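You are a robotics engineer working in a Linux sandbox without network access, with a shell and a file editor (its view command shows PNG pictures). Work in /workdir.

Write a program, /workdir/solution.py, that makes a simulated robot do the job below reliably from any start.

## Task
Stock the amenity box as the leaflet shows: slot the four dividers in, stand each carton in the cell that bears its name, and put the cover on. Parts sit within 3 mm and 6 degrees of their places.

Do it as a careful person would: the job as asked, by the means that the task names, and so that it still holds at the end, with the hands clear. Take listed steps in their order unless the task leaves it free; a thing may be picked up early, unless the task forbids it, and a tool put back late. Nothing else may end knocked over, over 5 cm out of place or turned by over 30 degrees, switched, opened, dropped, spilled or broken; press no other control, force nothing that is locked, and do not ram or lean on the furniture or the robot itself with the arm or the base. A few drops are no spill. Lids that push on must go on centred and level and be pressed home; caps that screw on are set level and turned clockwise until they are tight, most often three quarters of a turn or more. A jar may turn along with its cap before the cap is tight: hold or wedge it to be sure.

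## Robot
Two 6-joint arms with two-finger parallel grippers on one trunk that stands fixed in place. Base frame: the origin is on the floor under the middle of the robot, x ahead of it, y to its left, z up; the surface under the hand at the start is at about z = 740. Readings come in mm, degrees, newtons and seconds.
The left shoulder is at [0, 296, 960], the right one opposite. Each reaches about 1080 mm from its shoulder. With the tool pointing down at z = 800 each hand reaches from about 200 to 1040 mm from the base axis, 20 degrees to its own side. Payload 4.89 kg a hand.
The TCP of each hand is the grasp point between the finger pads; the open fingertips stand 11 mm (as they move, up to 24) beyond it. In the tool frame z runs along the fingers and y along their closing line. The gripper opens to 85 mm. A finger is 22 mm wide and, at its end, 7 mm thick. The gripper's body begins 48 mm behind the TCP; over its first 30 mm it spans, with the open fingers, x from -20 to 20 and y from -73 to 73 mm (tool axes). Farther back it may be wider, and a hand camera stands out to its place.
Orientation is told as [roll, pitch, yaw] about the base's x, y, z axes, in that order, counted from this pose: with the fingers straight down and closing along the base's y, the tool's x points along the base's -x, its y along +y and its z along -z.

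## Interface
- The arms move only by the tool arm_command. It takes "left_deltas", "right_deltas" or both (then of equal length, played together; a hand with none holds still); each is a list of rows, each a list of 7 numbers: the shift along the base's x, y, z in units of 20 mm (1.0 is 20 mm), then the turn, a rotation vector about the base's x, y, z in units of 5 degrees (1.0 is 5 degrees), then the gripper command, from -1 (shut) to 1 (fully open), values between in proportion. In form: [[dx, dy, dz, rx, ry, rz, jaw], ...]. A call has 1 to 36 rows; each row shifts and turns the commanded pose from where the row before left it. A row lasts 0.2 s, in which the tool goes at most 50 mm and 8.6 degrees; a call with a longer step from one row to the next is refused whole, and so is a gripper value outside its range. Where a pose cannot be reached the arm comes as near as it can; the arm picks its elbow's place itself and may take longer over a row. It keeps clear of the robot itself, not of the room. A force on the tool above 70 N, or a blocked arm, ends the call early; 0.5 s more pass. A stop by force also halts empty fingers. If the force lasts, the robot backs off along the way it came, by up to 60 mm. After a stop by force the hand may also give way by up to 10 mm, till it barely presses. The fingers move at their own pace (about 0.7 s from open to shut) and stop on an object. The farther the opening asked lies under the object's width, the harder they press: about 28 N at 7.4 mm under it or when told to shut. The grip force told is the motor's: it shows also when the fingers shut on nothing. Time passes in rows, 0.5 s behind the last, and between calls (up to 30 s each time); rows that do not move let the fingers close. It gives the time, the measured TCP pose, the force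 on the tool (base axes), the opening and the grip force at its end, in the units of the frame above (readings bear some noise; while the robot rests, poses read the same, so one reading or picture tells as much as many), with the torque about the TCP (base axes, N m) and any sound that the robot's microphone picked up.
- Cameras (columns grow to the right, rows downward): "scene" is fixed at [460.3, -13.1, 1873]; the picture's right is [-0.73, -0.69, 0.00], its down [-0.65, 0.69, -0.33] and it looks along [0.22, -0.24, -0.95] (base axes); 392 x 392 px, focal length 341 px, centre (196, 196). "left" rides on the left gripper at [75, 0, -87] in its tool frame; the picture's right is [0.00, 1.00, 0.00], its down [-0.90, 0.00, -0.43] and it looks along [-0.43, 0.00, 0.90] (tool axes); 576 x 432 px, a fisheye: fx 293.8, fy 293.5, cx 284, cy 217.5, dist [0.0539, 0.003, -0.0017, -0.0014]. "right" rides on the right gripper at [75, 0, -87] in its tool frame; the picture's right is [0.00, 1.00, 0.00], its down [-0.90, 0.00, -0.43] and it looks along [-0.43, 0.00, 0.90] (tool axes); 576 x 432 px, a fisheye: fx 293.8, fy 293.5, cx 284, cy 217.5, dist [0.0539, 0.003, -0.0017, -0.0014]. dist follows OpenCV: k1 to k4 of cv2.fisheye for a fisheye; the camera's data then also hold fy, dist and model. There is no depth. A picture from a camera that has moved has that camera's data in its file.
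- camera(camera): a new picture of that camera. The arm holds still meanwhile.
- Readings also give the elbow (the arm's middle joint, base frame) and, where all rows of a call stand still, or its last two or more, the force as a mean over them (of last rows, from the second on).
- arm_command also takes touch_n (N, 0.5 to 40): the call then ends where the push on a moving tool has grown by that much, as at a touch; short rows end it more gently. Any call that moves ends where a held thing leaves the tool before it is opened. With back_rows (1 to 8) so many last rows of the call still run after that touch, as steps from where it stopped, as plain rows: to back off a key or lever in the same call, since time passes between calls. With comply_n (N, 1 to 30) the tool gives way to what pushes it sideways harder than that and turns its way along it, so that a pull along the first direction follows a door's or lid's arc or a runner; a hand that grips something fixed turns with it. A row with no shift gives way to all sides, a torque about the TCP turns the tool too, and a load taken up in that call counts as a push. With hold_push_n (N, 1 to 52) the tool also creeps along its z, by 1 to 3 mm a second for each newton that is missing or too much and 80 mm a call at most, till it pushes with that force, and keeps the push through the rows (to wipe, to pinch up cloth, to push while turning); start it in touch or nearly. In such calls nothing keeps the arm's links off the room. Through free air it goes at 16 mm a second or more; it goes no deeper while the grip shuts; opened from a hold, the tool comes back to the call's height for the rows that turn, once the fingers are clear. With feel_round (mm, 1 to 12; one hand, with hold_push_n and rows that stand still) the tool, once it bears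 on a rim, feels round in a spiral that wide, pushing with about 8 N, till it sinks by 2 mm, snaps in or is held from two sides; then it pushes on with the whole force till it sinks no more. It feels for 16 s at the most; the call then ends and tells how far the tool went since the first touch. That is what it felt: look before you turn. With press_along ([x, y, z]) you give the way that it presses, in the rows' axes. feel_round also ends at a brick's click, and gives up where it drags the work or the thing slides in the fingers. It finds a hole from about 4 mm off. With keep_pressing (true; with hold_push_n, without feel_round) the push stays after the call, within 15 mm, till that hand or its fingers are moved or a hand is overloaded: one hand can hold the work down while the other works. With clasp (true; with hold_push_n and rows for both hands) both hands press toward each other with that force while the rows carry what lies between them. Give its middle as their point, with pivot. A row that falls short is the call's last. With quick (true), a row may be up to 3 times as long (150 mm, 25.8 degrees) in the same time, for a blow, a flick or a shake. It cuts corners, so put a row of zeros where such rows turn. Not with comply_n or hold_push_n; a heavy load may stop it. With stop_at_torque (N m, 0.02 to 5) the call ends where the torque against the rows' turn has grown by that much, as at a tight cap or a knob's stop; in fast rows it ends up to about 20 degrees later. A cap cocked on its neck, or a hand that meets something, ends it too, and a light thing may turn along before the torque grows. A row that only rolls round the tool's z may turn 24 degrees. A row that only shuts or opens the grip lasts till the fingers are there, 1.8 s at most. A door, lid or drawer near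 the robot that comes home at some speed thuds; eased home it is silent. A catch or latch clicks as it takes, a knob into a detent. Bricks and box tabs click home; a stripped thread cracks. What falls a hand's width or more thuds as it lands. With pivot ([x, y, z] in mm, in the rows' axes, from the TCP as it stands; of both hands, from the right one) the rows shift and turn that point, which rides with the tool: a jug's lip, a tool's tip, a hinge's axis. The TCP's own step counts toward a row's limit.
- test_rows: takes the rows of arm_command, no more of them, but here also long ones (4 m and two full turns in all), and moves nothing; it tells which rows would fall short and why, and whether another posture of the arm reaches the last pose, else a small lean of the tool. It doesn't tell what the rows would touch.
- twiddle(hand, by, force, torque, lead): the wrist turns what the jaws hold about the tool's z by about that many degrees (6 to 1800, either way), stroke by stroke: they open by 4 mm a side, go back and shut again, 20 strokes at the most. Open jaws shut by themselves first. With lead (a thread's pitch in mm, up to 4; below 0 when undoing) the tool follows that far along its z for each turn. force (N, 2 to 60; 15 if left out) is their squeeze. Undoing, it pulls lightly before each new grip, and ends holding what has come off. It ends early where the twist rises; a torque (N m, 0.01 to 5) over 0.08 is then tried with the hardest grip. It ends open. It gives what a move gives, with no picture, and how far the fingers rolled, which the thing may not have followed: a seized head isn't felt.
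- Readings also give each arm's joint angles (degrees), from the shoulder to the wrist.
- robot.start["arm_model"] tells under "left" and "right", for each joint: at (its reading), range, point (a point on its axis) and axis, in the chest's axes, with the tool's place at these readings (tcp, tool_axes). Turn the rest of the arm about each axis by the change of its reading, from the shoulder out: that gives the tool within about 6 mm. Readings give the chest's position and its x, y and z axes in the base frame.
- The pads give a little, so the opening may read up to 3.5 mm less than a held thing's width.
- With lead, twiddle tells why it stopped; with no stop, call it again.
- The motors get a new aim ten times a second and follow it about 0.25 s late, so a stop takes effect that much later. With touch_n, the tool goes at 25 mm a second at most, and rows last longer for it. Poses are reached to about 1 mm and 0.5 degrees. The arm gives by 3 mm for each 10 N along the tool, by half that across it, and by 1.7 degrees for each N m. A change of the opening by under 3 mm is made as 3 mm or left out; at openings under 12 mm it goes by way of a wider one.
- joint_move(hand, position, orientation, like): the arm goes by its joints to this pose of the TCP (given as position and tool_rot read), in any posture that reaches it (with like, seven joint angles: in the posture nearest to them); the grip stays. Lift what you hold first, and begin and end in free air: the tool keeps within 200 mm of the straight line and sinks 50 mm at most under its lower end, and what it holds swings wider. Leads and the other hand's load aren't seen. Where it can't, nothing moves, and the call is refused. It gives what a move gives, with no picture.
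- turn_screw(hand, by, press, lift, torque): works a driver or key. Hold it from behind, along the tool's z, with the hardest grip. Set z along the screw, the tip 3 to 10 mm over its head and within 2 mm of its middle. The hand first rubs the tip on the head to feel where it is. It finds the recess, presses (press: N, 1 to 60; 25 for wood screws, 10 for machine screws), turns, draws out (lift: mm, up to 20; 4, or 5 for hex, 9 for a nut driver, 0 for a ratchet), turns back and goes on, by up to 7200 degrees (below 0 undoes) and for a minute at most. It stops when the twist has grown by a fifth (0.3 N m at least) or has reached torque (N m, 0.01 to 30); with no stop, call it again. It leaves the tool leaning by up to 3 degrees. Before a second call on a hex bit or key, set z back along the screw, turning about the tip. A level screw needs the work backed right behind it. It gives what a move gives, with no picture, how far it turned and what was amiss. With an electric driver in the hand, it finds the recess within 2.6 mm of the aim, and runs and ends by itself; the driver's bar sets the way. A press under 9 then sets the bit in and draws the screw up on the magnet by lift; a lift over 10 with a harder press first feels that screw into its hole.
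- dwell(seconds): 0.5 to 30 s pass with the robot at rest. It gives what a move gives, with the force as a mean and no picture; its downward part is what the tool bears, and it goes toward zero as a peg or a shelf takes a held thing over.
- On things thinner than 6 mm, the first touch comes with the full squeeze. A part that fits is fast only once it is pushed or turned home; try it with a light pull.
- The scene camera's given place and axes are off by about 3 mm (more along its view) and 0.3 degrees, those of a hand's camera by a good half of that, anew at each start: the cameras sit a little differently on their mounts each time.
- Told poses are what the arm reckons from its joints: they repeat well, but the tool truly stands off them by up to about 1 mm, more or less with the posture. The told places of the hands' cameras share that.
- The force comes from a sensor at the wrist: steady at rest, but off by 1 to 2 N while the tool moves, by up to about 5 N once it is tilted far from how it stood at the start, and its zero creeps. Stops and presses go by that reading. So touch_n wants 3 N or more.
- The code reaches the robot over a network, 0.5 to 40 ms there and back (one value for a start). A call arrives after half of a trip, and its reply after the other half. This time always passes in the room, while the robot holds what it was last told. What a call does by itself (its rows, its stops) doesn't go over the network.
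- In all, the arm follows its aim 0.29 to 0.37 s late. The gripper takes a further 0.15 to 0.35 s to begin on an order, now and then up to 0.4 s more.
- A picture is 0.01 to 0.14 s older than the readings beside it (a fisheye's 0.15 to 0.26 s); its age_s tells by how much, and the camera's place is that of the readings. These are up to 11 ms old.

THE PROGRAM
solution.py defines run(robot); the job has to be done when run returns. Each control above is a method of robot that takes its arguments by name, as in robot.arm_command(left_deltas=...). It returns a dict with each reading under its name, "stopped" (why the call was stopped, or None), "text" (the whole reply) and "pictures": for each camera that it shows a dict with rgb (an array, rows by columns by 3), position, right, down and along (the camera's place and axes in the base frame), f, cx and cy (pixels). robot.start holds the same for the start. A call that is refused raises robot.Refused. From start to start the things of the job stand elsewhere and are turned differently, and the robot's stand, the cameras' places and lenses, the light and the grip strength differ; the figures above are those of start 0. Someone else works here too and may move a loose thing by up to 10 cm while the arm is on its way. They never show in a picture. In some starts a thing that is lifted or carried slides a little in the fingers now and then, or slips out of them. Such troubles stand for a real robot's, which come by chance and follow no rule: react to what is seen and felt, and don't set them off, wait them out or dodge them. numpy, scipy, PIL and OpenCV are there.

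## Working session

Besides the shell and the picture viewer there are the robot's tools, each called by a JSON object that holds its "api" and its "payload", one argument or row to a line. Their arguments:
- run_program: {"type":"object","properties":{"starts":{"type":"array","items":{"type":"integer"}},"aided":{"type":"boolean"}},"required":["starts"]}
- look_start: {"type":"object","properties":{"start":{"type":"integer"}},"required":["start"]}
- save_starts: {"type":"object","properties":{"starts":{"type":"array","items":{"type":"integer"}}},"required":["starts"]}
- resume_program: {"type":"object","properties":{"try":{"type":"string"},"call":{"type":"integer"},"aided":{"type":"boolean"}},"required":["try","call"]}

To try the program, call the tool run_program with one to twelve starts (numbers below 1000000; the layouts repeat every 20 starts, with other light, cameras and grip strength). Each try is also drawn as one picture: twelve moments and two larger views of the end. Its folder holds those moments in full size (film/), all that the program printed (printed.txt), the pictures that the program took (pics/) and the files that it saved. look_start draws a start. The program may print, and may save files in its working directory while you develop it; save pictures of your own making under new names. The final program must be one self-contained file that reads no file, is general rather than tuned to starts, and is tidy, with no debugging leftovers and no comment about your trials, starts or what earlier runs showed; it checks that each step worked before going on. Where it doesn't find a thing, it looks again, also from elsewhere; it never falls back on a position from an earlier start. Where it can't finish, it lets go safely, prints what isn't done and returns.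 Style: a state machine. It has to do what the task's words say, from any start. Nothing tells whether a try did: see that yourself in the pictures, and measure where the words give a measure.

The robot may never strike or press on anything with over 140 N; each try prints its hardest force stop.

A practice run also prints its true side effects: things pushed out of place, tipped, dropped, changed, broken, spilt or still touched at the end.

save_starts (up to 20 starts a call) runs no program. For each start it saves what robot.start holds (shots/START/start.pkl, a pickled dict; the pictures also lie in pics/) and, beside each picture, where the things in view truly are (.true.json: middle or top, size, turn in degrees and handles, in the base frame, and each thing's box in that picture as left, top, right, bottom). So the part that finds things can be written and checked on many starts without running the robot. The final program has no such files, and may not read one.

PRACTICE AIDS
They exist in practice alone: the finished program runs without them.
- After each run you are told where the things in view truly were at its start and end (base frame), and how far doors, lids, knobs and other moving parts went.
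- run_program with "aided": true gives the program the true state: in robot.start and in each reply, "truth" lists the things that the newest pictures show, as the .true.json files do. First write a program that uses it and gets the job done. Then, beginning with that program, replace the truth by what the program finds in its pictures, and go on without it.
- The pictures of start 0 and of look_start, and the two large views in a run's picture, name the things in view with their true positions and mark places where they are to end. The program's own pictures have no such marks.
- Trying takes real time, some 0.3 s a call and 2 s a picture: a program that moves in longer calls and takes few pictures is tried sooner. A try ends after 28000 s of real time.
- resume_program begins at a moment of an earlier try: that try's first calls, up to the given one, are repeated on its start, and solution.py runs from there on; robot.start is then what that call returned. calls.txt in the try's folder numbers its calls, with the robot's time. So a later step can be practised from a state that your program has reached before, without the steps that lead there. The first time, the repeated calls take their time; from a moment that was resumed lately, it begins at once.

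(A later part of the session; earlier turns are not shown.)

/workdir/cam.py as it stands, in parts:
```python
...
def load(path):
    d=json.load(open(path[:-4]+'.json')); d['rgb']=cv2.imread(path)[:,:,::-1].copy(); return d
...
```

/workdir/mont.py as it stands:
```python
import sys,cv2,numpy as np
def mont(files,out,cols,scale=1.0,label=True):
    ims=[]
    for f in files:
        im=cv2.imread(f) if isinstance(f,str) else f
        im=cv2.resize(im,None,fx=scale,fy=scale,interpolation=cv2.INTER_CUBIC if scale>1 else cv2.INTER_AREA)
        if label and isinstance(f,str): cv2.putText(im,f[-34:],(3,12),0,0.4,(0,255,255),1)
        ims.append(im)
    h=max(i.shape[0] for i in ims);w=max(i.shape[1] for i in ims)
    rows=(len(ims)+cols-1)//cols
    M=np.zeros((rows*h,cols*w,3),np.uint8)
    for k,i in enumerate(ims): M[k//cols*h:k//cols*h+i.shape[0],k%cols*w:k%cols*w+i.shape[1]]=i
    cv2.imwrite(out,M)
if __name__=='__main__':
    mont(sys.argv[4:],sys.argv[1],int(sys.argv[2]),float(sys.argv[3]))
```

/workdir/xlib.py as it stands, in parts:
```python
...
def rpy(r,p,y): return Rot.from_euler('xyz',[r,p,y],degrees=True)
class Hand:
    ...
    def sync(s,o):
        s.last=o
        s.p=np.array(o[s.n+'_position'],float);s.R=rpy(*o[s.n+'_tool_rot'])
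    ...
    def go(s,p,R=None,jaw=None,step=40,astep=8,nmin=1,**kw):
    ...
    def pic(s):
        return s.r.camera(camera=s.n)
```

{"api": "run_program", "payload": {
  "starts": [0],
  "aided": true
}}

```text
start 0: the program ran to its end; ended at 118 s after 101 calls; force stops 0; side effects: none; picture: runs/003_start0/film.png
truly, at the start (base frame, mm): amenity box middle [786.0, -70.0, 755.0], turned -89.0 degrees; long divider middle [727.0, 268.0, 756.0], turned -15.0 degrees; short divider middle [706.0, 187.0, 756.0], turned -15.0 degrees; long divider middle [716.0, 228.0, 756.0], turned -15.0 degrees; short divider middle [695.0, 146.0, 756.0], turned -15.0 degrees; shower cap carton middle [928.0, -334.0, 757.0], turned 20.0 degrees; cotton buds carton middle [552.0, -454.0, 757.0], turned 68.0 degrees; shoe sponge carton middle [782.0, -510.0, 757.0], turned -4.0 degrees; dental kit carton middle [742.0, -368.0, 757.0], turned -83.0 degrees; dental kit carton middle [965.0, -454.0, 757.0], turned -178.0 degrees; comb carton middle [829.0, -368.0, 757.0], turned -99.0 degrees; sewing kit carton middle [591.0, -376.0, 757.0], turned -24.0 degrees; ear plugs carton middle [709.0, -538.0, 757.0], turned -93.0 degrees; hand cream carton middle [675.0, -391.0, 757.0], turned 45.0 degrees; bamboo cover middle [603.0, -120.0, 771.0], turned 85.0 degrees; divider stand middle [711.0, 207.0, 746.0], turned -105.0 degrees
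truly, at the end (base frame, mm): amenity box middle [786.0, -70.0, 755.0], turned -89.0 degrees; long divider middle [727.0, 268.0, 756.0], turned -15.0 degrees; short divider middle [706.0, 187.0, 756.0], turned -15.0 degrees; long divider middle [716.0, 228.0, 756.0], turned -15.0 degrees; short divider middle [695.0, 146.0, 756.0], turned -15.0 degrees; shower cap carton middle [928.0, -334.0, 757.0], turned 20.0 degrees; cotton buds carton middle [552.0, -454.0, 757.0], turned 68.0 degrees; shoe sponge carton middle [782.0, -510.0, 757.0], turned -4.0 degrees; dental kit carton middle [742.0, -368.0, 757.0], turned -83.0 degrees; dental kit carton middle [965.0, -454.0, 757.0], turned -178.0 degrees; comb carton middle [829.0, -368.0, 757.0], turned -99.0 degrees; sewing kit carton middle [591.0, -376.0, 757.0], turned -24.0 degrees; ear plugs carton middle [709.0, -538.0, 757.0], turned -93.0 degrees; hand cream carton middle [675.0, -391.0, 757.0], turned 45.0 degrees; bamboo cover middle [615.0, -183.0, 771.0], turned 85.0 degrees; divider stand middle [711.0, 207.0, 746.0], turned -105.0 degrees
.0 degrees; no clear posture reaches the last pose from here; it does with the tool turned by [21.0, -21.0, 0.0] degrees about the base axes)', 'truth': [{'name': 'amenity box', 'centre': [786.0, -70.0, 755.0], 'size': [335.0, 137.0, 30.0], 'yaw': -89.0, 'tilt': 0, 'foot_top_z': [740.0, 769.0]}, {'name': 'long divider', 'centre': [727.0, 268.0, 756.0], 'size': [311.0, 5.0, 22.0], 'yaw': -15.0, 'tilt': 0, 'foot_top_z': [745.0, 767.0]}, {'name': 'short divider', 'centre': [706.0, 187.0, 756.0], 'size': [113.0, 5.0, 22.0], 'yaw': -15.0, 'tilt': 0, 'foot_top_z': [745.0, 767.0]}, {'name': 'long divider', 'centre': [716.0, 228.0, 756.0], 'size': [311.0, 5.0, 22.0], 'yaw': -15.0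, 'tilt': 0, 'foot_top_z': [745.0, 767.0]}, {'name': 'short divider', 'centre': [695.0, 146.0, 756.0], 'size': [113.0, 5.0, 22.0], 'yaw': -15.0, 'tilt': 0, 'foot_top_z': [745.0, 767.0]}, {'name': 'shower cap carton', 'centre': [928.0, -334.0, 757.0], 'size': [55.0, 22.0, 34.0], 'yaw': 20.0, 'tilt': 0, 'foot_top_z': [740.0, 774.0]}, {'name': 'cotton buds carton', 'centre': [552.0, -454.0, 757.0], 'size': [55.0, 22.0, 34.0], 'yaw': 68.0, 'tilt': 0, 'foot_top_z': [740.0, 774.0]}, {'name': 'shoe sponge carton', 'centre': [782.0, -510.0, 757.0], 'size': [55.0, 22.0, 34.0], 'yaw': -4.0, 'tilt': 0, 'foot_top_z': [740.0, 774.0]}, {'name': 'dental kit carton', 'centre': [742.0, -368.0, 757.0], 'size': [160.0, 22.0, 34.0], 'yaw': -83.0, 'tilt': 0, 'foot_top_z': [740.0, 774.0]}, {'name': 'dental kit carton', 'centre': [965.0, -454.0, 757.0], 'size': [160.0, 22.0, 34.0], 'yaw': -178.0, 'tilt': 0, 'foot_top_z': [740.0, 774.0]}, {'name': 'comb carton', 'centre': [829.0, -368.0, 757.0], 'size': [160.0, 22.0, 34.0], 'yaw': -99.0, 'tilt': 0, 'foot_top_z': [740.0, 774.0]}, {'name': 'sewing kit carton', 'centre': [591.0, -376.0, 757.0], 'size': [55.0, 22.0, 34.0], 'yaw': -24.0, 'tilt': 0, 'foot_top_z': [740.0, 774.0]}, {'name': 'ear plugs carton', 'centre': [709.0, -538.0, 757.0], 'size': [55.0, 22.0, 34.0], 'yaw': -93.0, 'tilt': 0, 'foot_top_z': [740.0, 774.0]}, {'name': 'hand cream carton', 'centre': [675.0, -391.0, 757.0], 'size': [55.0, 22.0, 34.0], 'yaw': 45.0, 'tilt': 0, 'foot_top_z': [740.0, 774.0]}, {'name': 'bamboo cover', 'centre': [615.0, -183.0, 771.0], 'size': [335.0, 137.0, 62.0], 'yaw': 85.0, 'tilt': 0, 'foot_top_z': [740.0, 802.0]}, {'name': 'divider stand', 'centre': [711.0, 207.0, 746.0], 'size': [160.0, 90.0, 13.0], 'yaw': -105.0, 'tilt': 0, 'foot_top_z': [740.0, 753.0]}],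 'pictures': {}}
```

{"api": "save_starts", "payload": {
  "starts": [20,22,32,40,1012]
}}

```text
shots/20: start.pkl, pics/000_scene.true.json, pics/000_right.true.json, pics/000_left.true.json
shots/22: start.pkl, pics/000_scene.true.json, pics/000_right.true.json, pics/000_left.true.json
shots/32: start.pkl, pics/000_scene.true.json, pics/000_right.true.json, pics/000_left.true.json
shots/40: start.pkl, pics/000_scene.true.json, pics/000_right.true.json, pics/000_left.true.json
shots/1012: start.pkl, pics/000_scene.true.json, pics/000_right.true.json, pics/000_left.true.json
```

```bash
cd /workdir; tail -n +2 runs/003_start0/printed.txt | cut -c1-330 | sed 's/\[0, 0, 0, 0, 0, 0\]/Z/; s/None//' | awk '{ if (NR<56) print substr($0,1,125); else print}' | grep -v '^left_\|^right_\|^chest'; python3 - <<'E'
import json,pickle
for s in (0,20,40,2,22,12,32,1012):
    d=pickle.load(open(f'/workdir/shots/{s}/start.pkl','rb'))
    t=json.load(open(f'/workdir/shots/{s}/pics/000_scene.true.json'))['things']
    print(s,d['left_position'],d['right_position'],[(x['name'][:6],x['centre'],x['yaw']) for x in t if 'box' in x['name'] or 'dental' in x['name']], d['pictures']['left']['f'],d['pictures']['left']['cx'],d['pictures']['scene']['position'])
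E
```

```text
right go [ 500 -500 1000] [0. 0. 0.] -> [499.7, -500.5, 1000.0] [0.2, 0.0, 0.0] F [0.1, 0.6, -0.1] w 85.2 0.0 t 1.3  []
left go [700 -50 950] [  0.   0. -90.] -> [700.2, -50.1, 950.6] [0.1, 0.3, -90.1] F [-0.6, 0.3, 0.1] w 20.8 0.1 t 4.3  []
left go [786 -50 840] [  0.   0. -90.] -> [785.2, -50.3, 839.3] [-0.2, -0.3, -90.0] F [0.1, -0.2, 0.3] w 20.8 0.0 t 5.7  []
 Z 1 [785.1, -50.1, 839.3] [-0.1, -0.4, -90.0] [0.1, -0.1, 0.4] 20.8 6.6  [23.9, 60.8, 0.0, 42.0, 102.8, 89.6, -66.1] 0.56
 Z 1 [785.2, -50.1, 839.2] [-0.1, -0.4, -90.0] [0.0, -0.2, 0.5] 20.8 7.4  [23.9, 60.8, 0.0, 42.0, 102.8, 89.6, -66.1] 0.46
 Z 1 [785.1, -50.1, 839.2] [-0.1, -0.4, -90.0] [0.0, -0.2, 0.3] 20.8 8.2  [23.9, 60.8, 0.0, 42.0, 102.8, 89.6, -66.1] 0.5
 [0.3, 0, 0, 0, 0, 0] 1 [785.1, -50.1, 839.2] [-0.1, -0.4, -90.0] [0.2, -0.1, 0.6] 20.8 9.1  [23.9, 60.8, 0.0, 42.0, 102.8, 8
 [0.3, 0, 0, 0, 0, 0] 1 [786.4, -50.1, 839.0] [-0.1, -0.4, -90.0] [0.1, 0.3, 0.3] 20.8 9.9  [23.9, 61.0, 0.0, 41.5, 102.6, 89
 [0.3, 0, 0, 0, 0, 0] 1 [786.4, -50.1, 839.3] [-0.1, -0.4, -90.0] [0.0, 0.4, 0.2] 20.8 10.8  [23.9, 61.0, 0.0, 41.5, 102.6, 8
 [0.3, 0, 0, 0, 0, 0] 1 [786.4, -50.1, 839.2] [-0.1, -0.4, -90.0] [0.1, 0.4, 0.5] 20.8 11.6  [23.9, 61.0, 0.0, 41.5, 102.6, 8
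 [0.3, 0, 0, 0, 0, 0] 1 [786.4, -50.1, 839.2] [-0.1, -0.4, -90.0] [-0.3, 0.2, 0.5] 20.8 12.4  [23.9, 61.0, 0.0, 41.5, 102.6, 
 [0.3, 0, 0, 0, 0, 0] 1 [786.4, -50.1, 839.2] [-0.1, -0.4, -90.0] [0.1, 0.2, 0.9] 20.8 13.3  [23.9, 61.0, 0.0, 41.5, 102.6, 8
 [-0.3, 0, 0, 0, 0, 0] 1 [786.4, -50.1, 839.2] [-0.1, -0.4, -90.0] [-0.1, 0.4, 0.3] 20.8 14.1  [23.9, 61.0, 0.0, 41.5, 102.6,
 [-0.3, 0, 0, 0, 0, 0] 1 [786.4, -50.1, 839.2] [-0.1, -0.4, -90.0] [-0.1, 0.2, 0.6] 20.8 15.0  [23.9, 61.0, 0.0, 41.5, 102.6,
 [-0.3, 0, 0, 0, 0, 0] 1 [786.4, -50.1, 839.2] [-0.1, -0.4, -90.0] [0.0, 0.2, 0.1] 20.8 15.8  [23.9, 61.0, 0.0, 41.5, 102.6, 
 [-0.3, 0, 0, 0, 0, 0] 1 [786.4, -50.1, 839.2] [-0.1, -0.4, -90.0] [0.1, 0.1, 0.5] 20.8 16.6  [23.9, 61.0, 0.0, 41.5, 102.6, 
 [-0.3, 0, 0, 0, 0, 0] 1 [786.4, -50.1, 839.2] [-0.1, -0.4, -90.0] [0.1, 0.4, 0.6] 20.8 17.5  [23.9, 61.0, 0.0, 41.5, 102.6, 
 [-0.3, 0, 0, 0, 0, 0] 1 [785.3, -50.0, 839.6] [-0.1, -0.4, -90.0] [0.0, 0.4, 0.4] 20.8 18.3  [23.9, 60.8, 0.0, 41.9, 102.8, 
 [0, 0.3, 0, 0, 0, 0] 1 [785.4, -49.9, 839.4] [-0.1, -0.4, -90.0] [0.4, 0.1, 0.4] 20.8 19.1  [23.9, 60.8, 0.0, 41.9, 102.8, 8
 [0, 0.3, 0, 0, 0, 0] 1 [785.4, -49.9, 839.5] [-0.1, -0.4, -90.0] [0.4, 0.0, 0.5] 20.8 20.0  [23.9, 60.8, 0.0, 41.9, 102.8, 8
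 [0, 0.3, 0, 0, 0, 0] 1 [785.4, -49.9, 839.5] [-0.1, -0.4, -90.0] [0.0, 0.3, 0.2] 20.8 20.8  [23.9, 60.8, 0.0, 41.9, 102.8, 8
 [0, 0.3, 0, 0, 0, 0] 1 [785.3, -48.4, 839.6] [-0.1, -0.4, -90.0] [0.0, 0.2, 0.5] 20.8 21.7  [23.8, 60.6, 0.0, 42.2, 102.9, 8
 [0, 0.3, 0, 0, 0, 0] 1 [785.3, -48.4, 839.5] [-0.1, -0.4, -90.0] [0.2, 0.2, 0.4] 20.8 22.5  [23.8, 60.6, 0.0, 42.2, 102.9, 8
 [0, 0.3, 0, 0, 0, 0] 1 [785.3, -48.4, 839.5] [-0.1, -0.4, -90.0] [-0.2, 0.0, 0.2] 20.8 23.3  [23.8, 60.6, 0.0, 42.2, 102.9, 
 [0, -0.3, 0, 0, 0, 0] 1 [785.3, -48.4, 839.5] [-0.1, -0.4, -90.0] [0.4, 0.4, 0.5] 20.8 24.2  [23.8, 60.6, 0.0, 42.2, 102.9, 
 [0, -0.3, 0, 0, 0, 0] 1 [785.3, -48.4, 839.5] [-0.1, -0.4, -90.0] [-0.2, 0.4, 0.4] 20.8 25.0  [23.8, 60.6, 0.0, 42.2, 102.9,
 [0, -0.3, 0, 0, 0, 0] 1 [785.3, -48.4, 839.5] [-0.1, -0.4, -90.0] [-0.4, 0.3, 0.1] 20.8 25.9  [23.8, 60.6, 0.0, 42.2, 102.9,
 [0, -0.3, 0, 0, 0, 0] 1 [785.5, -50.1, 839.3] [-0.1, -0.4, -90.0] [0.1, 0.3, 0.0] 20.8 26.7  [23.9, 60.8, 0.0, 41.9, 102.7, 
 [0, -0.3, 0, 0, 0, 0] 1 [785.5, -50.0, 839.3] [-0.1, -0.4, -90.0] [0.1, 0.3, 0.1] 20.8 27.5  [23.9, 60.8, 0.0, 41.9, 102.7, 
 [0, -0.3, 0, 0, 0, 0] 1 [785.5, -50.1, 839.3] [-0.1, -0.4, -90.0] [0.3, 0.3, 0.2] 20.8 28.4  [23.9, 60.8, 0.0, 41.9, 102.8, 
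 [0, 0, 0, 0, 0, 0.1] 1 [785.5, -50.1, 839.3] [-0.1, -0.4, -90.0] [0.2, 0.1, 0.0] 20.8 29.2  [23.9, 60.8, 0.0, 41.9, 102.7, 8
 [0, 0, 0, 0, 0, 0.1] 1 [785.5, -50.1, 839.3] [-0.1, -0.4, -90.0] [0.1, 0.3, 0.2] 20.8 30.0  [23.9, 60.8, 0.0, 41.9, 102.7, 8
 [0, 0, 0, 0, 0, 0.1] 1 [785.5, -50.1, 839.4] [-0.1, -0.4, -89.5] [0.0, 0.4, 0.4] 20.8 30.9  [23.9, 60.8, 0.0, 41.9, 102.8, 8
 [0, 0, 0, 0, 0, 0.1] 1 [785.5, -50.1, 839.3] [-0.1, -0.4, -89.5] [0.1, 0.5, 0.3] 20.8 31.7  [23.9, 60.8, 0.0, 41.9, 102.8, 8
 [0, 0, 0, 0, 0, 0.1] 1 [785.5, -50.1, 839.3] [-0.1, -0.4, -89.5] [0.1, 0.2, -0.1] 20.8 32.6  [23.9, 60.8, 0.0, 41.9, 102.8, 
 [0, 0, 0, 0, 0, 0.1] 1 [785.5, -50.1, 839.3] [-0.1, -0.4, -89.5] [0.0, 0.2, 0.1] 20.8 33.4  [23.9, 60.8, 0.0, 41.9, 102.8, 8
 [0, 0, 0, 0, 0, -0.1] 1 [785.5, -50.1, 839.3] [-0.1, -0.4, -89.5] [0.0, 0.2, 0.0] 20.8 34.2  [23.9, 60.8, 0.0, 41.9, 102.8, 
 [0, 0, 0, 0, 0, -0.1] 1 [785.5, -50.1, 839.3] [-0.1, -0.4, -89.5] [0.0, 0.2, 0.2] 20.8 35.1  [23.9, 60.8, 0.0, 41.9, 102.8, 
 [0, 0, 0, 0, 0, -0.1] 1 [785.5, -50.1, 839.3] [-0.1, -0.4, -89.5] [0.1, 0.0, -0.1] 20.8 35.9  [23.9, 60.8, 0.0, 41.9, 102.8,
 [0, 0, 0, 0, 0, -0.1] 1 [785.5, -50.1, 839.3] [-0.1, -0.4, -89.5] [-0.1, 0.2, 0.3] 20.8 36.8  [23.9, 60.8, 0.0, 41.9, 102.8,
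 [0, 0, 0, 0, 0, -0.1] 1 [785.5, -50.1, 839.4] [-0.1, -0.4, -89.5] [0.2, 0.4, 0.6] 20.8 37.6  [23.9, 60.8, 0.0, 41.9, 102.8, 
 [0, 0, 0, 0, 0, -0.1] 1 [785.4, -50.1, 839.4] [-0.1, -0.4, -90.0] [0.2, 0.3, -0.2] 20.8 38.4  [23.9, 60.8, 0.0, 41.9, 102.7,
 [0, 0, -2, 0, 0, 0] 1 [785.3, -50.1, 837.2] [-0.1, -0.4, -90.0] [0.3, 0.3, 0.2] 20.8 39.3  [23.9, 60.9, 0.0, 42.0, 103.0, 89
 [0, 0, -2, 0, 0, 0] 1 [785.3, -50.0, 835.2] [-0.1, -0.4, -90.0] [0.0, -0.5, 0.3] 20.8 40.1  [23.9, 61.0, 0.0, 42.1, 103.2, 8
 [0, 0, -2, 0, 0, 0] 1 [785.1, -50.2, 833.2] [-0.1, -0.4, -90.0] [0.0, 0.5, 0.4] 20.8 40.9  [23.9, 61.1, 0.0, 42.3, 103.4, 89
 [0, 0, -2, 0, 0, 0] 1 [785.3, -50.1, 831.1] [-0.1, -0.4, -90.0] [-0.2, 0.1, -0.1] 20.8 41.8  [23.9, 61.2, 0.0, 42.4, 103.6, 
 [0, 0, -2, 0, 0, 0] 1 [785.2, -50.0, 829.0] [-0.1, -0.4, -90.0] [-0.1, 0.4, 0.5] 20.8 42.6  [23.9, 61.3, 0.0, 42.5, 103.8, 8
 [0, 0, -2, 0, 0, 0] 1 [785.2, -50.2, 827.2] [-0.1, -0.4, -90.0] [0.1, 0.0, 0.2] 20.8 43.5  [23.9, 61.4, 0.0, 42.6, 104.0, 89
 [0, 0, 2, 0, 0, 0] 1 [785.4, -50.1, 829.5] [-0.1, -0.4, -90.0] [-0.1, 0.3, -0.1] 20.8 44.3  [23.9, 61.2, 0.0, 42.5, 103.8, 8
 [0, 0, 2, 0, 0, 0] 1 [785.2, -50.3, 831.5] [-0.1, -0.4, -90.0] [0.1, 0.2, 0.3] 20.8 45.1  [23.9, 61.1, 0.0, 42.4, 103.6, 89.
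 [0, 0, 2, 0, 0, 0] 1 [785.3, -50.3, 833.6] [-0.1, -0.4, -90.0] [0.1, 0.0, 0.0] 20.8 46.0  [23.9, 61.0, 0.0, 42.3, 103.4, 89.
 [0, 0, -1, 0, 0, 0] 10 [785.0, -50.2, 823.3] [-0.1, -0.4, -90.0] [0.1, 0.1, 0.7] 20.8 48.6  [23.9, 61.5, 0.0, 42.9, 104.4, 8
 Z 5 [785.1, -50.2, 823.4] [-0.1, -0.4, -90.0] [-0.6, -0.2, 0.4] 20.8 50.2  [23.9, 61.5, 0.0, 42.9, 104.5, 89.6, -66.0] 0.68
 [0, 0, 1, 0, 0, 0] 10 [785.1, -50.3, 833.3] [-0.1, -0.4, -90.0] [0.0, -0.3, 0.1] 20.8 52.9  [23.9, 61.1, 0.0, 42.3, 103.4, 8
 Z 5 [785.1, -50.3, 833.1] [-0.1, -0.4, -90.0] [-0.1, 0.0, 0.1] 20.8 54.5  [23.9, 61.1, 0.0, 42.3, 103.4, 89.6, -66.0] 0.75
 [0, 0, -10, 0, 0, 0] 1 [785.0, -50.4, 823.9] [-0.1, -0.3, -90.0] [0.0, 0.2, 0.6] 20.8 55.4  [23.9, 61.5, 0.0, 42.8, 104.3, 89.6, -66.0] 0.53
 Z 5 [785.1, -50.5, 824.0] [-0.1, -0.4, -90.0] [-0.1, 0.2, 0.3] 20.8 57.0  [23.9, 61.5, 0.0, 42.8, 104.3, 89.6, -66.0] 1.08
 [0, 0, 10, 0, 0, 0] 1 [785.3, -50.6, 833.4] [-0.1, -0.4, -90.0] [-0.2, 0.2, -0.4] 20.8 57.8  [23.9, 61.1, 0.0, 42.3, 103.4, 89.6, -66.0] 0.59
 Z 5 [785.3, -50.6, 833.2] [-0.1, -0.4, -90.0] [0.0, 0.5, -0.3] 20.8 59.5  [23.9, 61.1, 0.0, 42.3, 103.4, 89.6, -66.0] 1.07
left go [600 100 900] [0. 0. 0.] -> [600.5, 100.2, 901.0] [-0.1, -0.2, 0.1] F [-0.4, 0.5, 0.0] w 20.8 0.0 t 62.5  []
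left go [540 150 800] [0. 0. 0.] -> [540.2, 149.7, 800.0] [0.2, 0.2, 0.0] F [0.8, 0.0, 0.5] w 20.8 0.0 t 63.9  []
left go [540 150 780] [0. 0. 0.] -> [540.0, 149.8, 779.8] [-0.1, 0.0, 0.0] F [-0.1, 0.1, 0.1] w 0.0 22.6 t 65.4  []
 Z 4 [540.0, 149.8, 779.8] [-0.1, 0.0, 0.0] [0.1, 0.4, 0.4] 0.0 66.8  [15.2, 27.9, 0.0, 115.2, 143.1, 89.9, 15.2] 1.43
touch [0, 0, -1.5, 0, 0, 0] 24 [540.3, 149.8, 763.8] [-0.1, 0.0, 0.0] [-0.4, 0.1, 0.7] 0.0 70.0 stopped in row 13 (left hand): the force on the tool changed by as much as was asked; the commanded pose now lies on the row's line, as far along as the tool got [15.3, 29.9, 0.0, 115.5, 145.4, 89.9, 15.3] 2.78
 Z 3 [540.3, 149.8, 763.8] [-0.1, 0.0, 0.0] [-0.2, -0.1, 0.7] 0.0 71.2  [15.3, 29.9, 0.0, 115.5, 145.4, 89.9, 15.2] 1.1
left go [540 150 780] [0. 0. 0.] -> [540.0, 149.8, 780.2] [-0.1, 0.0, 0.0] F [0.3, -0.1, -0.1] w 6.0 0.0 t 72.7  []
 Z 4 [540.0, 149.8, 780.2] [-0.1, 0.0, 0.0] [0.1, -0.2, -0.2] 6.0 74.1  [15.2, 27.9, 0.0, 115.2, 143.1, 89.9, 15.2] 0.95
touch [0, 0, -1.5, 0, 0, 0] 24 [540.3, 150.0, 764.0] [-0.1, 0.0, 0.0] [-0.2, 0.4, 0.9] 6.0 77.2 stopped in row 13 (left hand): the force on the tool changed by as much as was asked; the commanded pose now lies on the row's line, as far along as the tool got [15.2, 29.8, 0.0, 115.5, 145.4, 89.9, 15.2] 2.07
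 Z 3 [540.3, 150.0, 764.0] [-0.1, 0.0, 0.0] [0.2, 0.6, 0.4] 6.0 78.5  [15.2, 29.8, 0.0, 115.5, 145.4, 89.9, 15.2] 1.02
left go [540 150 780] [0. 0. 0.] -> [539.9, 150.1, 780.0] [-0.1, 0.0, 0.0] F [-0.1, 0.2, -0.1] w 20.8 0.1 t 79.9  []
 Z 4 [539.9, 150.1, 780.0] [-0.1, 0.0, 0.0] [-0.2, 0.1, -0.2] 20.8 81.4  [15.2, 27.9, 0.0, 115.2, 143.2, 89.9, 15.2] 0.91
touch [0, 0, -1.5, 0, 0, 0] 24 [539.9, 150.2, 764.2] [-0.1, 0.0, 0.0] [-0.1, -0.4, 0.6] 20.8 84.5 stopped in row 13 (left hand): the force on the tool changed by as much as was asked; the commanded pose now lies on the row's line, as far along as the tool got [15.2, 29.8, 0.0, 115.6, 145.4, 89.9, 15.2] 2.19
 Z 3 [539.9, 150.2, 764.2] [-0.1, 0.0, 0.0] [-0.1, 0.0, 0.5] 20.8 85.7  [15.2, 29.8, 0.0, 115.6, 145.4, 89.9, 15.2] 1.11
left go [540 150 780] [0. 0. 0.] -> [540.0, 150.2, 780.1] [0.2, 0.2, 0.0] F [-0.2, -0.2, -0.2] w 31.9 0.1 t 87.2  []
 Z 4 [540.0, 150.2, 780.1] [0.2, 0.2, 0.0] [-0.4, 0.0, 0.4] 31.9 88.6  [15.3, 27.9, 0.0, 115.0, 142.7, 90.1, 15.3] 0.98
touch [0, 0, -1.5, 0, 0, 0] 24 [540.3, 149.9, 763.3] [0.2, 0.2, 0.0] [-0.9, -0.4, 0.7] 31.9 91.8 stopped in row 13 (left hand): the force on the tool changed by as much as was asked; the commanded pose now lies on the row's line, as far along as the tool got [15.3, 30.0, 0.0, 115.3, 145.1, 90.1, 15.3] 2.19
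 Z 3 [540.3, 149.9, 763.3] [0.2, 0.2, 0.0] [-0.7, -0.3, 0.2] 31.9 93.0  [15.3, 30.0, 0.0, 115.3, 145.0, 90.1, 15.3] 1.21
left go [540 150 780] [0. 0. 0.] -> [539.2, 149.6, 779.6] [-0.2, -0.1, 0.0] F [-0.6, -0.5, -0.1] w 42.8 0.1 t 94.5  []
 Z 4 [539.2, 149.6, 779.5] [-0.2, -0.1, 0.0] [-0.8, -0.3, -0.1] 42.8 96.0  [15.3, 27.9, 0.0, 115.4, 143.5, 89.9, 15.3] 0.97
touch [0, 0, -1.5, 0, 0, 0] 24 [539.7, 149.6, 762.1] [-0.1, -0.1, 0.0] [0.0, 0.4, 1.0] 42.8 99.4 stopped in row 14 (left hand): the force on the tool changed by as much as was asked; the commanded pose now lies on the row's line, as far along as the tool got [15.3, 30.0, 0.0, 115.7, 145.9, 89.9, 15.3] 2.38
 Z 3 [539.6, 149.6, 762.1] [-0.1, -0.1, 0.0] [-0.3, 0.3, 1.0] 42.8 100.6  [15.3, 30.0, 0.0, 115.7, 145.9, 89.9, 15.3] 1.21
left go [540 150 780] [0. 0. 0.] -> [540.1, 150.2, 779.6] [-0.1, -0.1, 0.0] F [-0.2, 0.0, 0.1] w 64.0 0.0 t 102.1  []
 Z 4 [540.1, 150.2, 779.6] [-0.1, -0.1, 0.0] [-0.5, 0.2, 0.3] 64.0 103.5  [15.2, 27.9, 0.0, 115.4, 143.4, 89.9, 15.2] 0.97
touch [0, 0, -1.5, 0, 0, 0] 24 [539.8, 150.5, 757.9] [-0.1, -0.1, 0.0] [-0.4, 0.4, 1.4] 64.0 107.4 stopped in row 17 (left hand): the force on the tool changed by as much as was asked; the commanded pose now lies on the row's line, as far along as the tool got [15.2, 30.5, 0.0, 115.8, 146.5, 90.0, 15.2] 2.64
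 Z 3 [539.8, 150.5, 757.9] [-0.1, -0.1, 0.0] [-0.2, 0.1, 0.7] 64.0 108.7  [15.2, 30.5, 0.0, 115.8, 146.5, 89.9, 15.2] 1.05
left go [540 150 780] [0. 0. 0.] -> [539.9, 150.1, 779.7] [0.2, 0.2, 0.0] F [-0.2, -0.1, 0.2] w 85.2 0.1 t 110.2  []
 Z 4 [539.9, 150.1, 779.7] [0.2, 0.2, 0.0] [-0.4, 0.0, 0.0] 85.2 111.6  [15.4, 28.0, 0.0, 115.0, 142.7, 90.2, 15.4] 1.0
touch [0, 0, -1.5, 0, 0, 0] 24 [540.5, 149.9, 751.0] [0.2, 0.2, 0.0] [-0.2, 0.3, 1.6] 85.2 116.5 stopped in row 22 (left hand): the force on the tool changed by as much as was asked; the commanded pose now lies on the row's line, as far along as the tool got [15.3, 31.5, 0.0, 115.5, 146.8, 90.1, 15.3] 3.2
 Z 3 [540.4, 149.9, 751.0] [0.2, 0.2, 0.0] [-0.3, 0.1, 1.0] 85.2 117.7  [15.3, 31.5, 0.0, 115.4, 146.7, 90.1, 15.4] 1.22
t: 116.5
left joints allow a turn about the tool's z of: [190.0, -160.0]
stopped in row 22 (left hand): the force on the tool changed by as much as was asked; the commanded pose now lies on the row's line, as far along as the tool got
[1018, -324, 790] {'stopped': , 'text': 'right hand would fall short: row 1 (row 1: joint 3 at its end (1 is at the shoulder); short by 44.0 mm and 0.0 degrees; no clear posture reaches the last pose from here; it does with the tool turned by [0.0, -30.0, 0.0] degrees about the base axes)', 'right hand would fall short': 'ro
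[997, -355, 790] {'stopped': , 'text': 'right hand would fall short: row 1 (row 1: joint 3 at its end (1 is at the shoulder); short by 17.0 mm and 0.0 degrees; no clear posture reaches the last pose from here; it does with the tool turned by [21.0, -21.0, 0.0] degrees about the base axes)', 'right hand would fall short': 'ro
[960, -355, 790] {'stopped': , 'text': 'every row is in reach', 'every row is in reach': '', 'truth': [{'name': 'amenity box', 'centre': [786.0, -70.0, 755.0], 'size': [335.0, 137.0, 30.0], 'yaw': -89.0, 'tilt': 0, 'foot_top_z': [740.0, 769.0]}, {'name': 'long divider', 'centre': [727.0, 268.0, 756.0], 'size': [311.0, 5.0, 2
[980, -355, 790] {'stopped': , 'text': 'every row is in reach', 'every row is in reach': '', 'truth': [{'name': 'amenity box', 'centre': [786.0, -70.0, 755.0], 'size': [335.0, 137.0, 30.0], 'yaw': -89.0, 'tilt': 0, 'foot_top_z': [740.0, 769.0]}, {'name': 'long divider', 'centre': [727.0, 268.0, 756.0], 'size': [311.0, 5.0, 2
[980, -355, 880] {'stopped': , 'text': 'right hand would fall short: row 1 (row 1: joint 3 at its end (1 is at the shoulder); short by 12.0 mm and 0.0 degrees; no clear posture reaches the last pose from here; it does with the tool turned by [21.0, -21.0, 0.0] degrees about the base axes)', 'right hand would fall short': 'ro
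0 [559.5, 32.6, 1077.6] [500.1, -387.5, 1009.7] [('amenit', [786.0, -70.0, 755.0], -89.0), ('dental', [742.0, -368.0, 757.0], -83.0), ('dental', [965.0, -454.0, 757.0], -178.0)] 293.8 284.0 [ 460.3  -13.1 1873. ]
20 [551.4, 99.5, 1065.4] [597.3, -486.1, 990.6] [('amenit', [786.0, -70.0, 755.0], -89.0), ('dental', [742.0, -368.0, 757.0], -83.0), ('dental', [965.0, -454.0, 757.0], -178.0)] 293.8 284.0 [ 464.4 -175.6 1879.7]
40 [645.7, 39.1, 1010.5] [436.3, -414.3, 1044.4] [('amenit', [786.0, -70.0, 755.0], -89.0), ('dental', [742.0, -368.0, 757.0], -83.0), ('dental', [965.0, -454.0, 757.0], -178.0)] 293.8 284.0 [ 352.2 -219.1 1844.6]
2 [580.3, 121.7, 1049.1] [462.8, -417.0, 1041.4] [('amenit', [780.0, -91.0, 755.0], -91.0), ('dental', [722.0, -368.0, 757.0], -81.0), ('dental', [890.0, -431.0, 757.0], -99.0)] 293.8 284.0 [ 409.4 -223.8 1841.6]
22 [644.4, 33.0, 983.1] [564.5, -390.9, 1037.2] [('amenit', [780.0, -91.0, 755.0], -91.0), ('dental', [722.0, -368.0, 757.0], -81.0), ('dental', [890.0, -431.0, 757.0], -99.0)] 293.8 284.0 [ 296.5   34.6 1799.1]
12 [545.5, 128.4, 1073.3] [575.2, -311.8, 989.7] [('amenit', [773.0, -7.0, 755.0], -89.0), ('dental', [732.0, -291.0, 757.0], -89.0), ('dental', [1018.0, -324.0, 757.0], -114.0)] 293.8 284.0 [  100.2 -1136.1  2113.9]
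32 [527.3, 190.9, 1056.8] [678.9, -396.9, 1077.9] [('amenit', [773.0, -7.0, 755.0], -89.0), ('dental', [732.0, -291.0, 757.0], -89.0), ('dental', [1018.0, -324.0, 757.0], -114.0)] 293.8 284.0 [ 562.4  502.6 1701.5]
1012 [527.2, 190.7, 1083.7] [587.5, -280.8, 1064.9] [('amenit', [773.0, -7.0, 755.0], -89.0), ('dental', [732.0, -291.0, 757.0], -89.0), ('dental', [1018.0, -324.0, 757.0], -114.0)] 293.8 284.0 [ 477.5  116.7 1847. ]
```

```bash
cd /workdir; cat > x3.py <<'E'
import time
def run(robot):
    L=Hand(robot,'left');Rr=Hand(robot,'right')
    rng=np.random.default_rng(0)
    Rr.go([500,-500,1000],rpy(0,0,0))
    L.go([700,-50,950],rpy(0,0,-90),jaw=-0.5)
    L.go([786,-50,840],rpy(0,0,-90))
    U=np.array([20,20,20,5,5,5.])
    def pose(o): return np.array(o['left_position']+o['left_tool_rot'])
    def call(ds,**kw):
        o=robot.arm_command(left_deltas=[list(np.array(d)/U)+[L.jaw] for d in ds],**kw); L.sync(o); return o
    def err(p,R): return np.r_[p-L.p,(R*L.R.inv()).as_rotvec(degrees=True)]
    J=np.array([2,2,2,1,1,1.])
    for mode in ('onecall','twocalls','withz','plain'):
        for i in range(5):
            p=np.array([786,-50,840.])+rng.uniform(-15,15,3);R=rpy(0,0,-90+rng.uniform(-3,3))
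            e=err(p,R);call([e/2]*2)
            out=[err(p,R)]
            for k in range(2):
                e=err(p,R)
                if mode=='onecall': call([J,0*J,e-J])
                elif mode=='twocalls':
                    call([J]); call([err(p,R)])
                elif mode=='withz':
                    p[2]-=3; call([err(p,R)])
                else: call([e])
                out.append(err(p,R))
            print(mode,*[np.round(x,1).tolist() for x in out])
    # long divider
    L.go([716,228,900],rpy(0,0,-15),jaw=-0.35); L.pic()
    L.go([716,228,820],rpy(0,0,-15)); L.pic()
    L.go([716,228,781],rpy(0,0,-15),step=15); L.pic()
    o=robot.arm_command(left_deltas=[[0,0,0,0,0,0,-1]]*3);L.jaw=-1;print(o['left_width'],o['left_gripper_force'],o['left_wrist_force'],o['left_ft_torque']);L.pic()
    L.go([716,228,860],rpy(0,0,-15),step=15); L.pic()
    a=np.radians(-89);c=np.array([786,-70]);v=np.array([-np.sin(a),np.cos(a)])
    L.go([*c,830],rpy(0,0,-89)); L.pic()
    L.go([*(c+18.7*v),803],rpy(0,0,-89)); L.pic()
    L.go([*(c+18.7*v),803],rpy(0,0,-89)); 
    o=call([[0,0,-1.5,0,0,0]]*16,touch_n=5);print(o['text']);L.pic()
    Rr.go([591,-376,850],rpy(0,0,-24),jaw=-0.1); Rr.pic()
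    Rr.go([591,-376,788],rpy(0,0,-24),step=15); Rr.pic()
    for w in (24,21,18):
        Rr.jaw=w/42.6-1
        o=robot.arm_command(right_deltas=[[0,0,0,0,0,0,Rr.jaw]]*3);print(w,o['right_width'],o['right_gripper_force'],o['right_wrist_force'],o['stopped'])
    Rr.go([591,-376,850],rpy(0,0,-24),step=15); Rr.pic()
    Rr.go([591,-376,790],rpy(0,0,-24),step=15)
    Rr.go([591,-376,787],rpy(0,0,-24),jaw=0,nmin=4)
    Rr.go([591,-376,880],rpy(0,0,-24))
    Rr.go([829,-368,880],rpy(0,0,81)); Rr.pic()
    Rr.go([829,-368,788],rpy(0,0,81),step=15); Rr.pic()
    Rr.jaw=-1
    o=robot.arm_command(right_deltas=[[0,0,0,0,0,0,Rr.jaw]]*3);print(w,o['right_width'],o['right_gripper_force'],o['right_wrist_force'],o['stopped'])
    Rr.go([829,-368,850],rpy(0,0,81),step=15); Rr.pic()
    Rr.go([829,-368,790],rpy(0,0,81),step=15)
    Rr.go([829,-368,787],rpy(0,0,81),jaw=0,nmin=4)
    Rr.go([829,-368,880],rpy(0,0,81)); Rr.pic()
E
cat xlib.py x3.py > solution.py
```

```text
(no output)
```

{"api": "run_program", "payload": {
  "starts": [20]
}}

```text
start 20: the program ran to its end; ended at 122 s after 113 calls; force stops 0; side effects: ab kit5 broken; ab long1 is still touched; picture: runs/005_start20/film.png
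truly, at the start (base frame, mm): amenity box middle [786.0, -70.0, 755.0], turned -89.0 degrees; long divider middle [727.0, 268.0, 756.0], turned -15.0 degrees; short divider middle [706.0, 187.0, 756.0], turned -15.0 degrees; long divider middle [716.0, 227.0, 756.0], turned -15.0 degrees; short divider middle [695.0, 146.0, 756.0], turned -15.0 degrees; shower cap carton middle [928.0, -334.0, 757.0], turned 20.0 degrees; cotton buds carton middle [552.0, -454.0, 757.0], turned 68.0 degrees; shoe sponge carton middle [782.0, -510.0, 757.0], turned -4.0 degrees; dental kit carton middle [742.0, -368.0, 757.0], turned -83.0 degrees; dental kit carton middle [965.0, -454.0, 757.0], turned -178.0 degrees; comb carton middle [829.0, -368.0, 757.0], turned -99.0 degrees; sewing kit carton middle [591.0, -376.0, 757.0], turned -24.0 degrees; ear plugs carton middle [709.0, -538.0, 757.0], turned -93.0 degrees; hand cream carton middle [675.0, -391.0, 757.0], turned 45.0 degrees; bamboo cover middle [603.0, -120.0, 771.0], turned 85.0 degrees; divider stand middle [711.0, 207.0, 746.0], turned -105.0 degrees
truly, at the end (base frame, mm): amenity box middle [786.0, -70.0, 755.0], turned -89.0 degrees; long divider middle [727.0, 268.0, 756.0], turned -15.0 degrees; short divider middle [706.0, 187.0, 756.0], turned -15.0 degrees; long divider middle [805.0, -70.0, 759.0], turned -89.0 degrees; short divider middle [695.0, 146.0, 756.0], turned -15.0 degrees; shower cap carton middle [928.0, -334.0, 757.0], turned 20.0 degrees; cotton buds carton middle [552.0, -454.0, 757.0], turned 68.0 degrees; shoe sponge carton middle [782.0, -510.0, 757.0], turned -4.0 degrees; dental kit carton middle [742.0, -368.0, 757.0], turned -83.0 degrees; dental kit carton middle [965.0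, -454.0, 757.0], turned -178.0 degrees; comb carton middle [830.0, -368.0, 757.0], turned -99.0 degrees; sewing kit carton middle [591.0, -376.0, 757.0], turned -25.0 degrees; ear plugs carton middle [709.0, -538.0, 757.0], turned -93.0 degrees; hand cream carton middle [675.0, -391.0, 757.0], turned 45.0 degrees; bamboo cover middle [603.0, -120.0, 771.0], turned 85.0 degrees; leaflet middle [1015.0, -56.0, 873.0], turned -91.0 degrees
que: [0.06, 0.0, 0.0]
left_width: 4.9
left_gripper_force: 36.9
left_joint angles: [24.7, 69.5, 0.0, 32.9, 102.4, 90.2, -64.2]
left_elbow: [419.0, 246.9, 1109.0]
right_position: [500.1, -499.6, 999.4]
right_tool_rot: [0.1, 0.1, -0.1]
right_wrist_force: [0.1, 0.0, 0.3]
right_ft_torque: [0.02, 0.0, 0.01]
right_width: 85.3
right_gripper_force: 0.0
right_joint angles: [-27.7, -5.2, 0.0, 116.3, 111.1, 90.0, -27.6]
right_elbow: [29.0, -395.9, 1382.8]
left joints allow a turn about the tool's z of: [110.0, -240.0]
chest position: [0.1, 0.1, 960.1]
chest axes: [[1.0, 0.0, 0.0], [0.0, 1.0, 0.0], [0.0, 0.0, 1.0]]
stopped in row 16 (left hand): the force on the tool changed by as much as was asked; the commanded pose now lies on the row's line, as far along as the tool got
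right go [ 591 -376  850] [  0.   0. -24.] -> [591.1, -375.4, 850.4] [-0.2, 0.2, -23.9] F [0.1, -0.2, 0.3] w 38.0 0.1 t 95.8 None []
right go [ 591 -376  788] [  0.   0. -24.] -> [591.3, -376.6, 787.8] [0.2, 0.0, -23.9] F [-0.2, 0.0, 0.7] w 38.0 0.0 t 97.5 None []
24 24.1 0.1 [-0.4, -0.2, 0.5] None
21 22.0 2.5 [-0.3, -0.3, 0.5] None
18 21.5 13.2 [-0.2, -0.2, 0.6] None
right go [ 591 -376  850] [  0.   0. -24.] -> [590.9, -376.0, 849.4] [-0.1, 0.2, -23.9] F [-0.2, -0.2, -0.1] w 21.5 13.5 t 103.8 None []
right go [ 591 -376  790] [  0.   0. -24.] -> [590.8, -375.8, 790.5] [-0.1, -0.4, -24.4] F [-0.3, 0.2, 0.2] w 21.5 12.9 t 105.3 None []
right go [ 591 -376  787] [  0.   0. -24.] -> [590.7, -376.0, 787.2] [0.2, 0.0, -23.9] F [-0.3, -0.1, 0.8] w 42.9 0.0 t 106.8 None []
right go [ 591 -376  880] [  0.   0. -24.] -> [591.3, -376.0, 880.1] [-0.1, 0.1, -23.9] F [0.0, 0.1, 0.6] w 42.9 0.1 t 108.0 None []
right go [ 829 -368  880] [ 0.  0. 81.] -> [829.4, -367.3, 879.5] [0.1, 0.4, 80.9] F [0.0, 0.3, 0.5] w 42.9 0.1 t 111.5 None []
right go [ 829 -368  788] [ 0.  0. 81.] -> [828.8, -368.2, 788.1] [-0.1, -0.3, 80.8] F [-0.1, 0.1, 0.4] w 42.9 0.0 t 113.6 None []
18 17.7 39.4 [-0.2, 0.2, 0.3] None
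right go [ 829 -368  850] [ 0.  0. 81.] -> [828.5, -368.2, 850.4] [0.3, -0.1, 81.3] F [-0.6, -0.3, -0.3] w 17.1 39.7 t 117.2 None []
right go [ 829 -368  790] [ 0.  0. 81.] -> [829.2, -368.0, 789.4] [-0.3, 0.1, 80.8] F [-0.2, 0.1, 0.5] w 17.1 39.7 t 118.9 None []
right go [ 829 -368  787] [ 0.  0. 81.] -> [829.2, -368.1, 787.4] [-0.3, 0.1, 80.8] F [0.0, 0.0, 0.7] w 42.9 0.0 t 120.4 None []
right go [ 829 -368  880] [ 0.  0. 81.] -> [828.7, -368.3, 880.4] [0.3, -0.1, 81.3] F [-0.6, 0.3, 0.2] w 42.9 0.1 t 121.7 None []
```

```bash
cd /workdir; R=runs/005_start20; sed -n 4,36p $R/printed.txt | cut -c1-190; ls $R/pics/*.png | tr '\n' ' '; python3 mont.py v/a.png 3 1.1 $(ls $R/pics/*.png | grep -v 000_ | sed -n '2,3p;5,8p;10,11p;14p')
```

```text
onecall [-0.3, -0.6, -0.1, 0.0, 0.2, -0.0] [0.3, 0.3, 0.1, -0.1, -0.5, 0.1] [0.2, 0.2, -0.2, 0.2, 0.4, 0.1]
onecall [-0.6, -0.7, 0.1, -0.1, -0.3, -0.1] [0.3, 0.5, -0.0, -0.3, 0.3, -0.0] [-0.1, -0.5, -0.1, 0.2, -0.1, -0.1]
onecall [0.1, 0.8, -0.0, 0.2, -0.1, 0.1] [0.6, 0.1, -0.3, -0.2, 0.1, 0.1] [-0.8, -0.5, 0.4, -0.0, -0.3, -0.3]
onecall [0.5, 0.4, -0.4, -0.2, 0.2, 0.2] [-0.6, -0.6, -0.2, 0.4, -0.1, 0.1] [0.2, 0.2, 0.7, -0.3, 0.3, 0.1]
onecall [-0.0, 0.5, 0.2, 0.3, -0.1, 0.0] [0.5, -0.4, -0.4, -0.2, -0.2, 0.0] [0.2, -0.2, -0.5, 0.0, 0.1, -0.3]
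twocalls [-1.2, 0.3, 0.8, 0.1, 0.2, 0.2] [0.3, 0.1, 0.8, -0.2, -0.3, -0.0] [-0.1, -0.2, 0.2, -0.4, -0.1, 0.3]
twocalls [-0.1, 0.5, 0.0, 0.2, 0.2, 0.1] [-0.2, 0.4, 0.8, -0.1, -0.5, -0.0] [-0.1, 0.5, -0.5, -0.2, 0.1, -0.0]
twocalls [0.4, -0.5, 0.4, 0.2, 0.2, -0.1] [0.2, 0.8, -0.5, -0.1, 0.1, -0.1] [0.6, 0.3, 0.2, 0.2, -0.3, 0.0]
twocalls [-0.3, 0.2, -0.0, 0.0, 0.3, 0.1] [-0.1, -0.1, -0.2, 0.2, -0.3, 0.1] [-0.7, 0.3, -0.2, -0.1, -0.1, 0.1]
twocalls [0.4, 0.1, 0.4, 0.3, 0.1, -0.2] [0.5, 0.5, -0.1, -0.1, 0.1, 0.0] [0.1, -0.0, -0.3, 0.1, 0.1, -0.3]
withz [0.3, -0.8, 0.1, 0.0, 0.1, 0.1] [-0.3, 0.2, -0.3, 0.1, 0.1, 0.1] [-0.4, 0.4, -0.2, -0.4, -0.1, -0.4]
withz [0.5, -0.5, 0.1, 0.4, -0.3, 0.3] [0.0, 0.7, 0.4, 0.2, 0.2, -0.2] [0.2, -0.6, 0.2, -0.3, -0.0, -0.2]
withz [0.0, 0.3, 0.2, -0.3, 0.1, 0.1] [-0.2, 0.3, -0.4, 0.4, -0.2, 0.1] [0.0, 0.1, -0.2, -0.3, 0.1, 0.1]
withz [0.4, 0.1, -0.0, 0.2, 0.2, -0.4] [-0.8, -0.2, 0.1, -0.1, -0.4, 0.1] [0.6, -0.1, -0.0, 0.2, 0.2, 0.1]
withz [-0.7, -0.1, 0.0, -0.2, 0.1, 0.0] [0.4, 0.6, 0.1, -0.3, 0.0, 0.0] [-0.3, -0.9, 0.1, 0.4, -0.2, 0.0]
plain [0.6, 0.5, -0.5, -0.2, -0.0, -0.0] [-0.5, -0.0, 0.8, 0.2, 0.2, -0.0] [0.2, 0.1, -0.5, 0.2, 0.2, -0.0]
plain [-0.3, -0.1, 0.4, -0.1, -0.3, 0.2] [0.9, 0.5, -0.6, -0.1, -0.3, 0.2] [-0.1, 0.1, 0.4, -0.3, 0.2, -0.3]
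plain [-0.6, -0.7, -0.0, 0.2, 0.4, -0.0] [0.3, 0.5, -0.1, 0.0, -0.3, 0.1] [0.2, 0.3, -0.2, 0.0, -0.3, 0.1]
plain [-0.1, -0.3, 0.2, 0.2, 0.3, 0.1] [0.0, -0.2, 0.7, -0.3, 0.1, 0.1] [-0.2, -0.3, -0.6, 0.3, -0.2, 0.1]
plain [0.6, 0.4, 0.7, -0.2, 0.0, -0.1] [-0.7, -0.5, -0.5, -0.1, 0.1, -0.1] [0.5, -0.1, -0.4, -0.1, 0.1, -0.1]
left go [716 228 900] [  0.   0. -15.] -> [716.3, 227.7, 899.5] [-0.1, -0.7, -14.9] F [0.7, 0.2, 0.3] w 27.5 0.0 t 77.7 None []
left go [716 228 820] [  0.   0. -15.] -> [716.7, 228.0, 819.9] [0.0, 0.4, -15.5] F [0.3, -0.4, 0.2] w 27.5 0.1 t 78.8 None []
left go [716 228 781] [  0.   0. -15.] -> [715.4, 227.7, 780.4] [-0.1, -0.1, -14.9] F [-0.2, -0.3, 0.8] w 27.5 0.1 t 80.1 None []
4.9 37.1 [-0.3, -0.3, 0.5] [0.06, -0.06, 0.01]
left go [716 228 860] [  0.   0. -15.] -> [716.2, 228.1, 860.9] [-0.1, -0.2, -14.9] F [0.8, 0.2, -0.7] w 4.9 36.8 t 83.9 None []
left go [786 -70 830] [  0.   0. -89.] -> [785.8, -69.7, 829.8] [0.2, 0.3, -89.1] F [0.1, -0.3, -0.3] w 4.9 37.2 t 86.6 None []
left go [804.7 -69.7 803. ] [  0.   0. -89.] -> [804.9, -70.1, 804.2] [0.0, -0.1, -88.9] F [-0.3, -0.3, 0.0] w 4.9 36.9 t 88.4 None []
left go [804.7 -69.7 803. ] [  0.   0. -89.] -> [804.6, -69.2, 802.2] [0.1, -0.1, -89.0] F [0.5, -1.1, -0.1] w 4.9 36.8 t 90.2 None []
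t: 93.9
left_position: [804.8, -68.9, 783.0]
left_tool_rot: [0.1, 0.2, -88.9]
left_wrist_force: [-0.1, -0.6, 0.4]
left_ft_torque: [0.06, 0.0, 0.0]
runs/005_start20/pics/000_left.png runs/005_start20/pics/000_right.png runs/005_start20/pics/000_scene.png runs/005_start20/pics/088_left.png runs/005_start20/pics/090_left.png runs/005_start20/pics/093_left.png runs/005_start20/pics/095_left.png runs/005_start20/pics/097_left.png runs/005_start20/pics/100_left.png runs/005_start20/pics/102_left.png runs/005_start20/pics/106_left.png runs/005_start20/pics/108_right.png runs/005_start20/pics/110_right.png runs/005_start20/pics/116_right.png runs/005_start20/pics/123_right.png runs/005_start20/pics/125_right.png runs/005_start20/pics/128_right.png runs/005_start20/pics/133_right.png 
```

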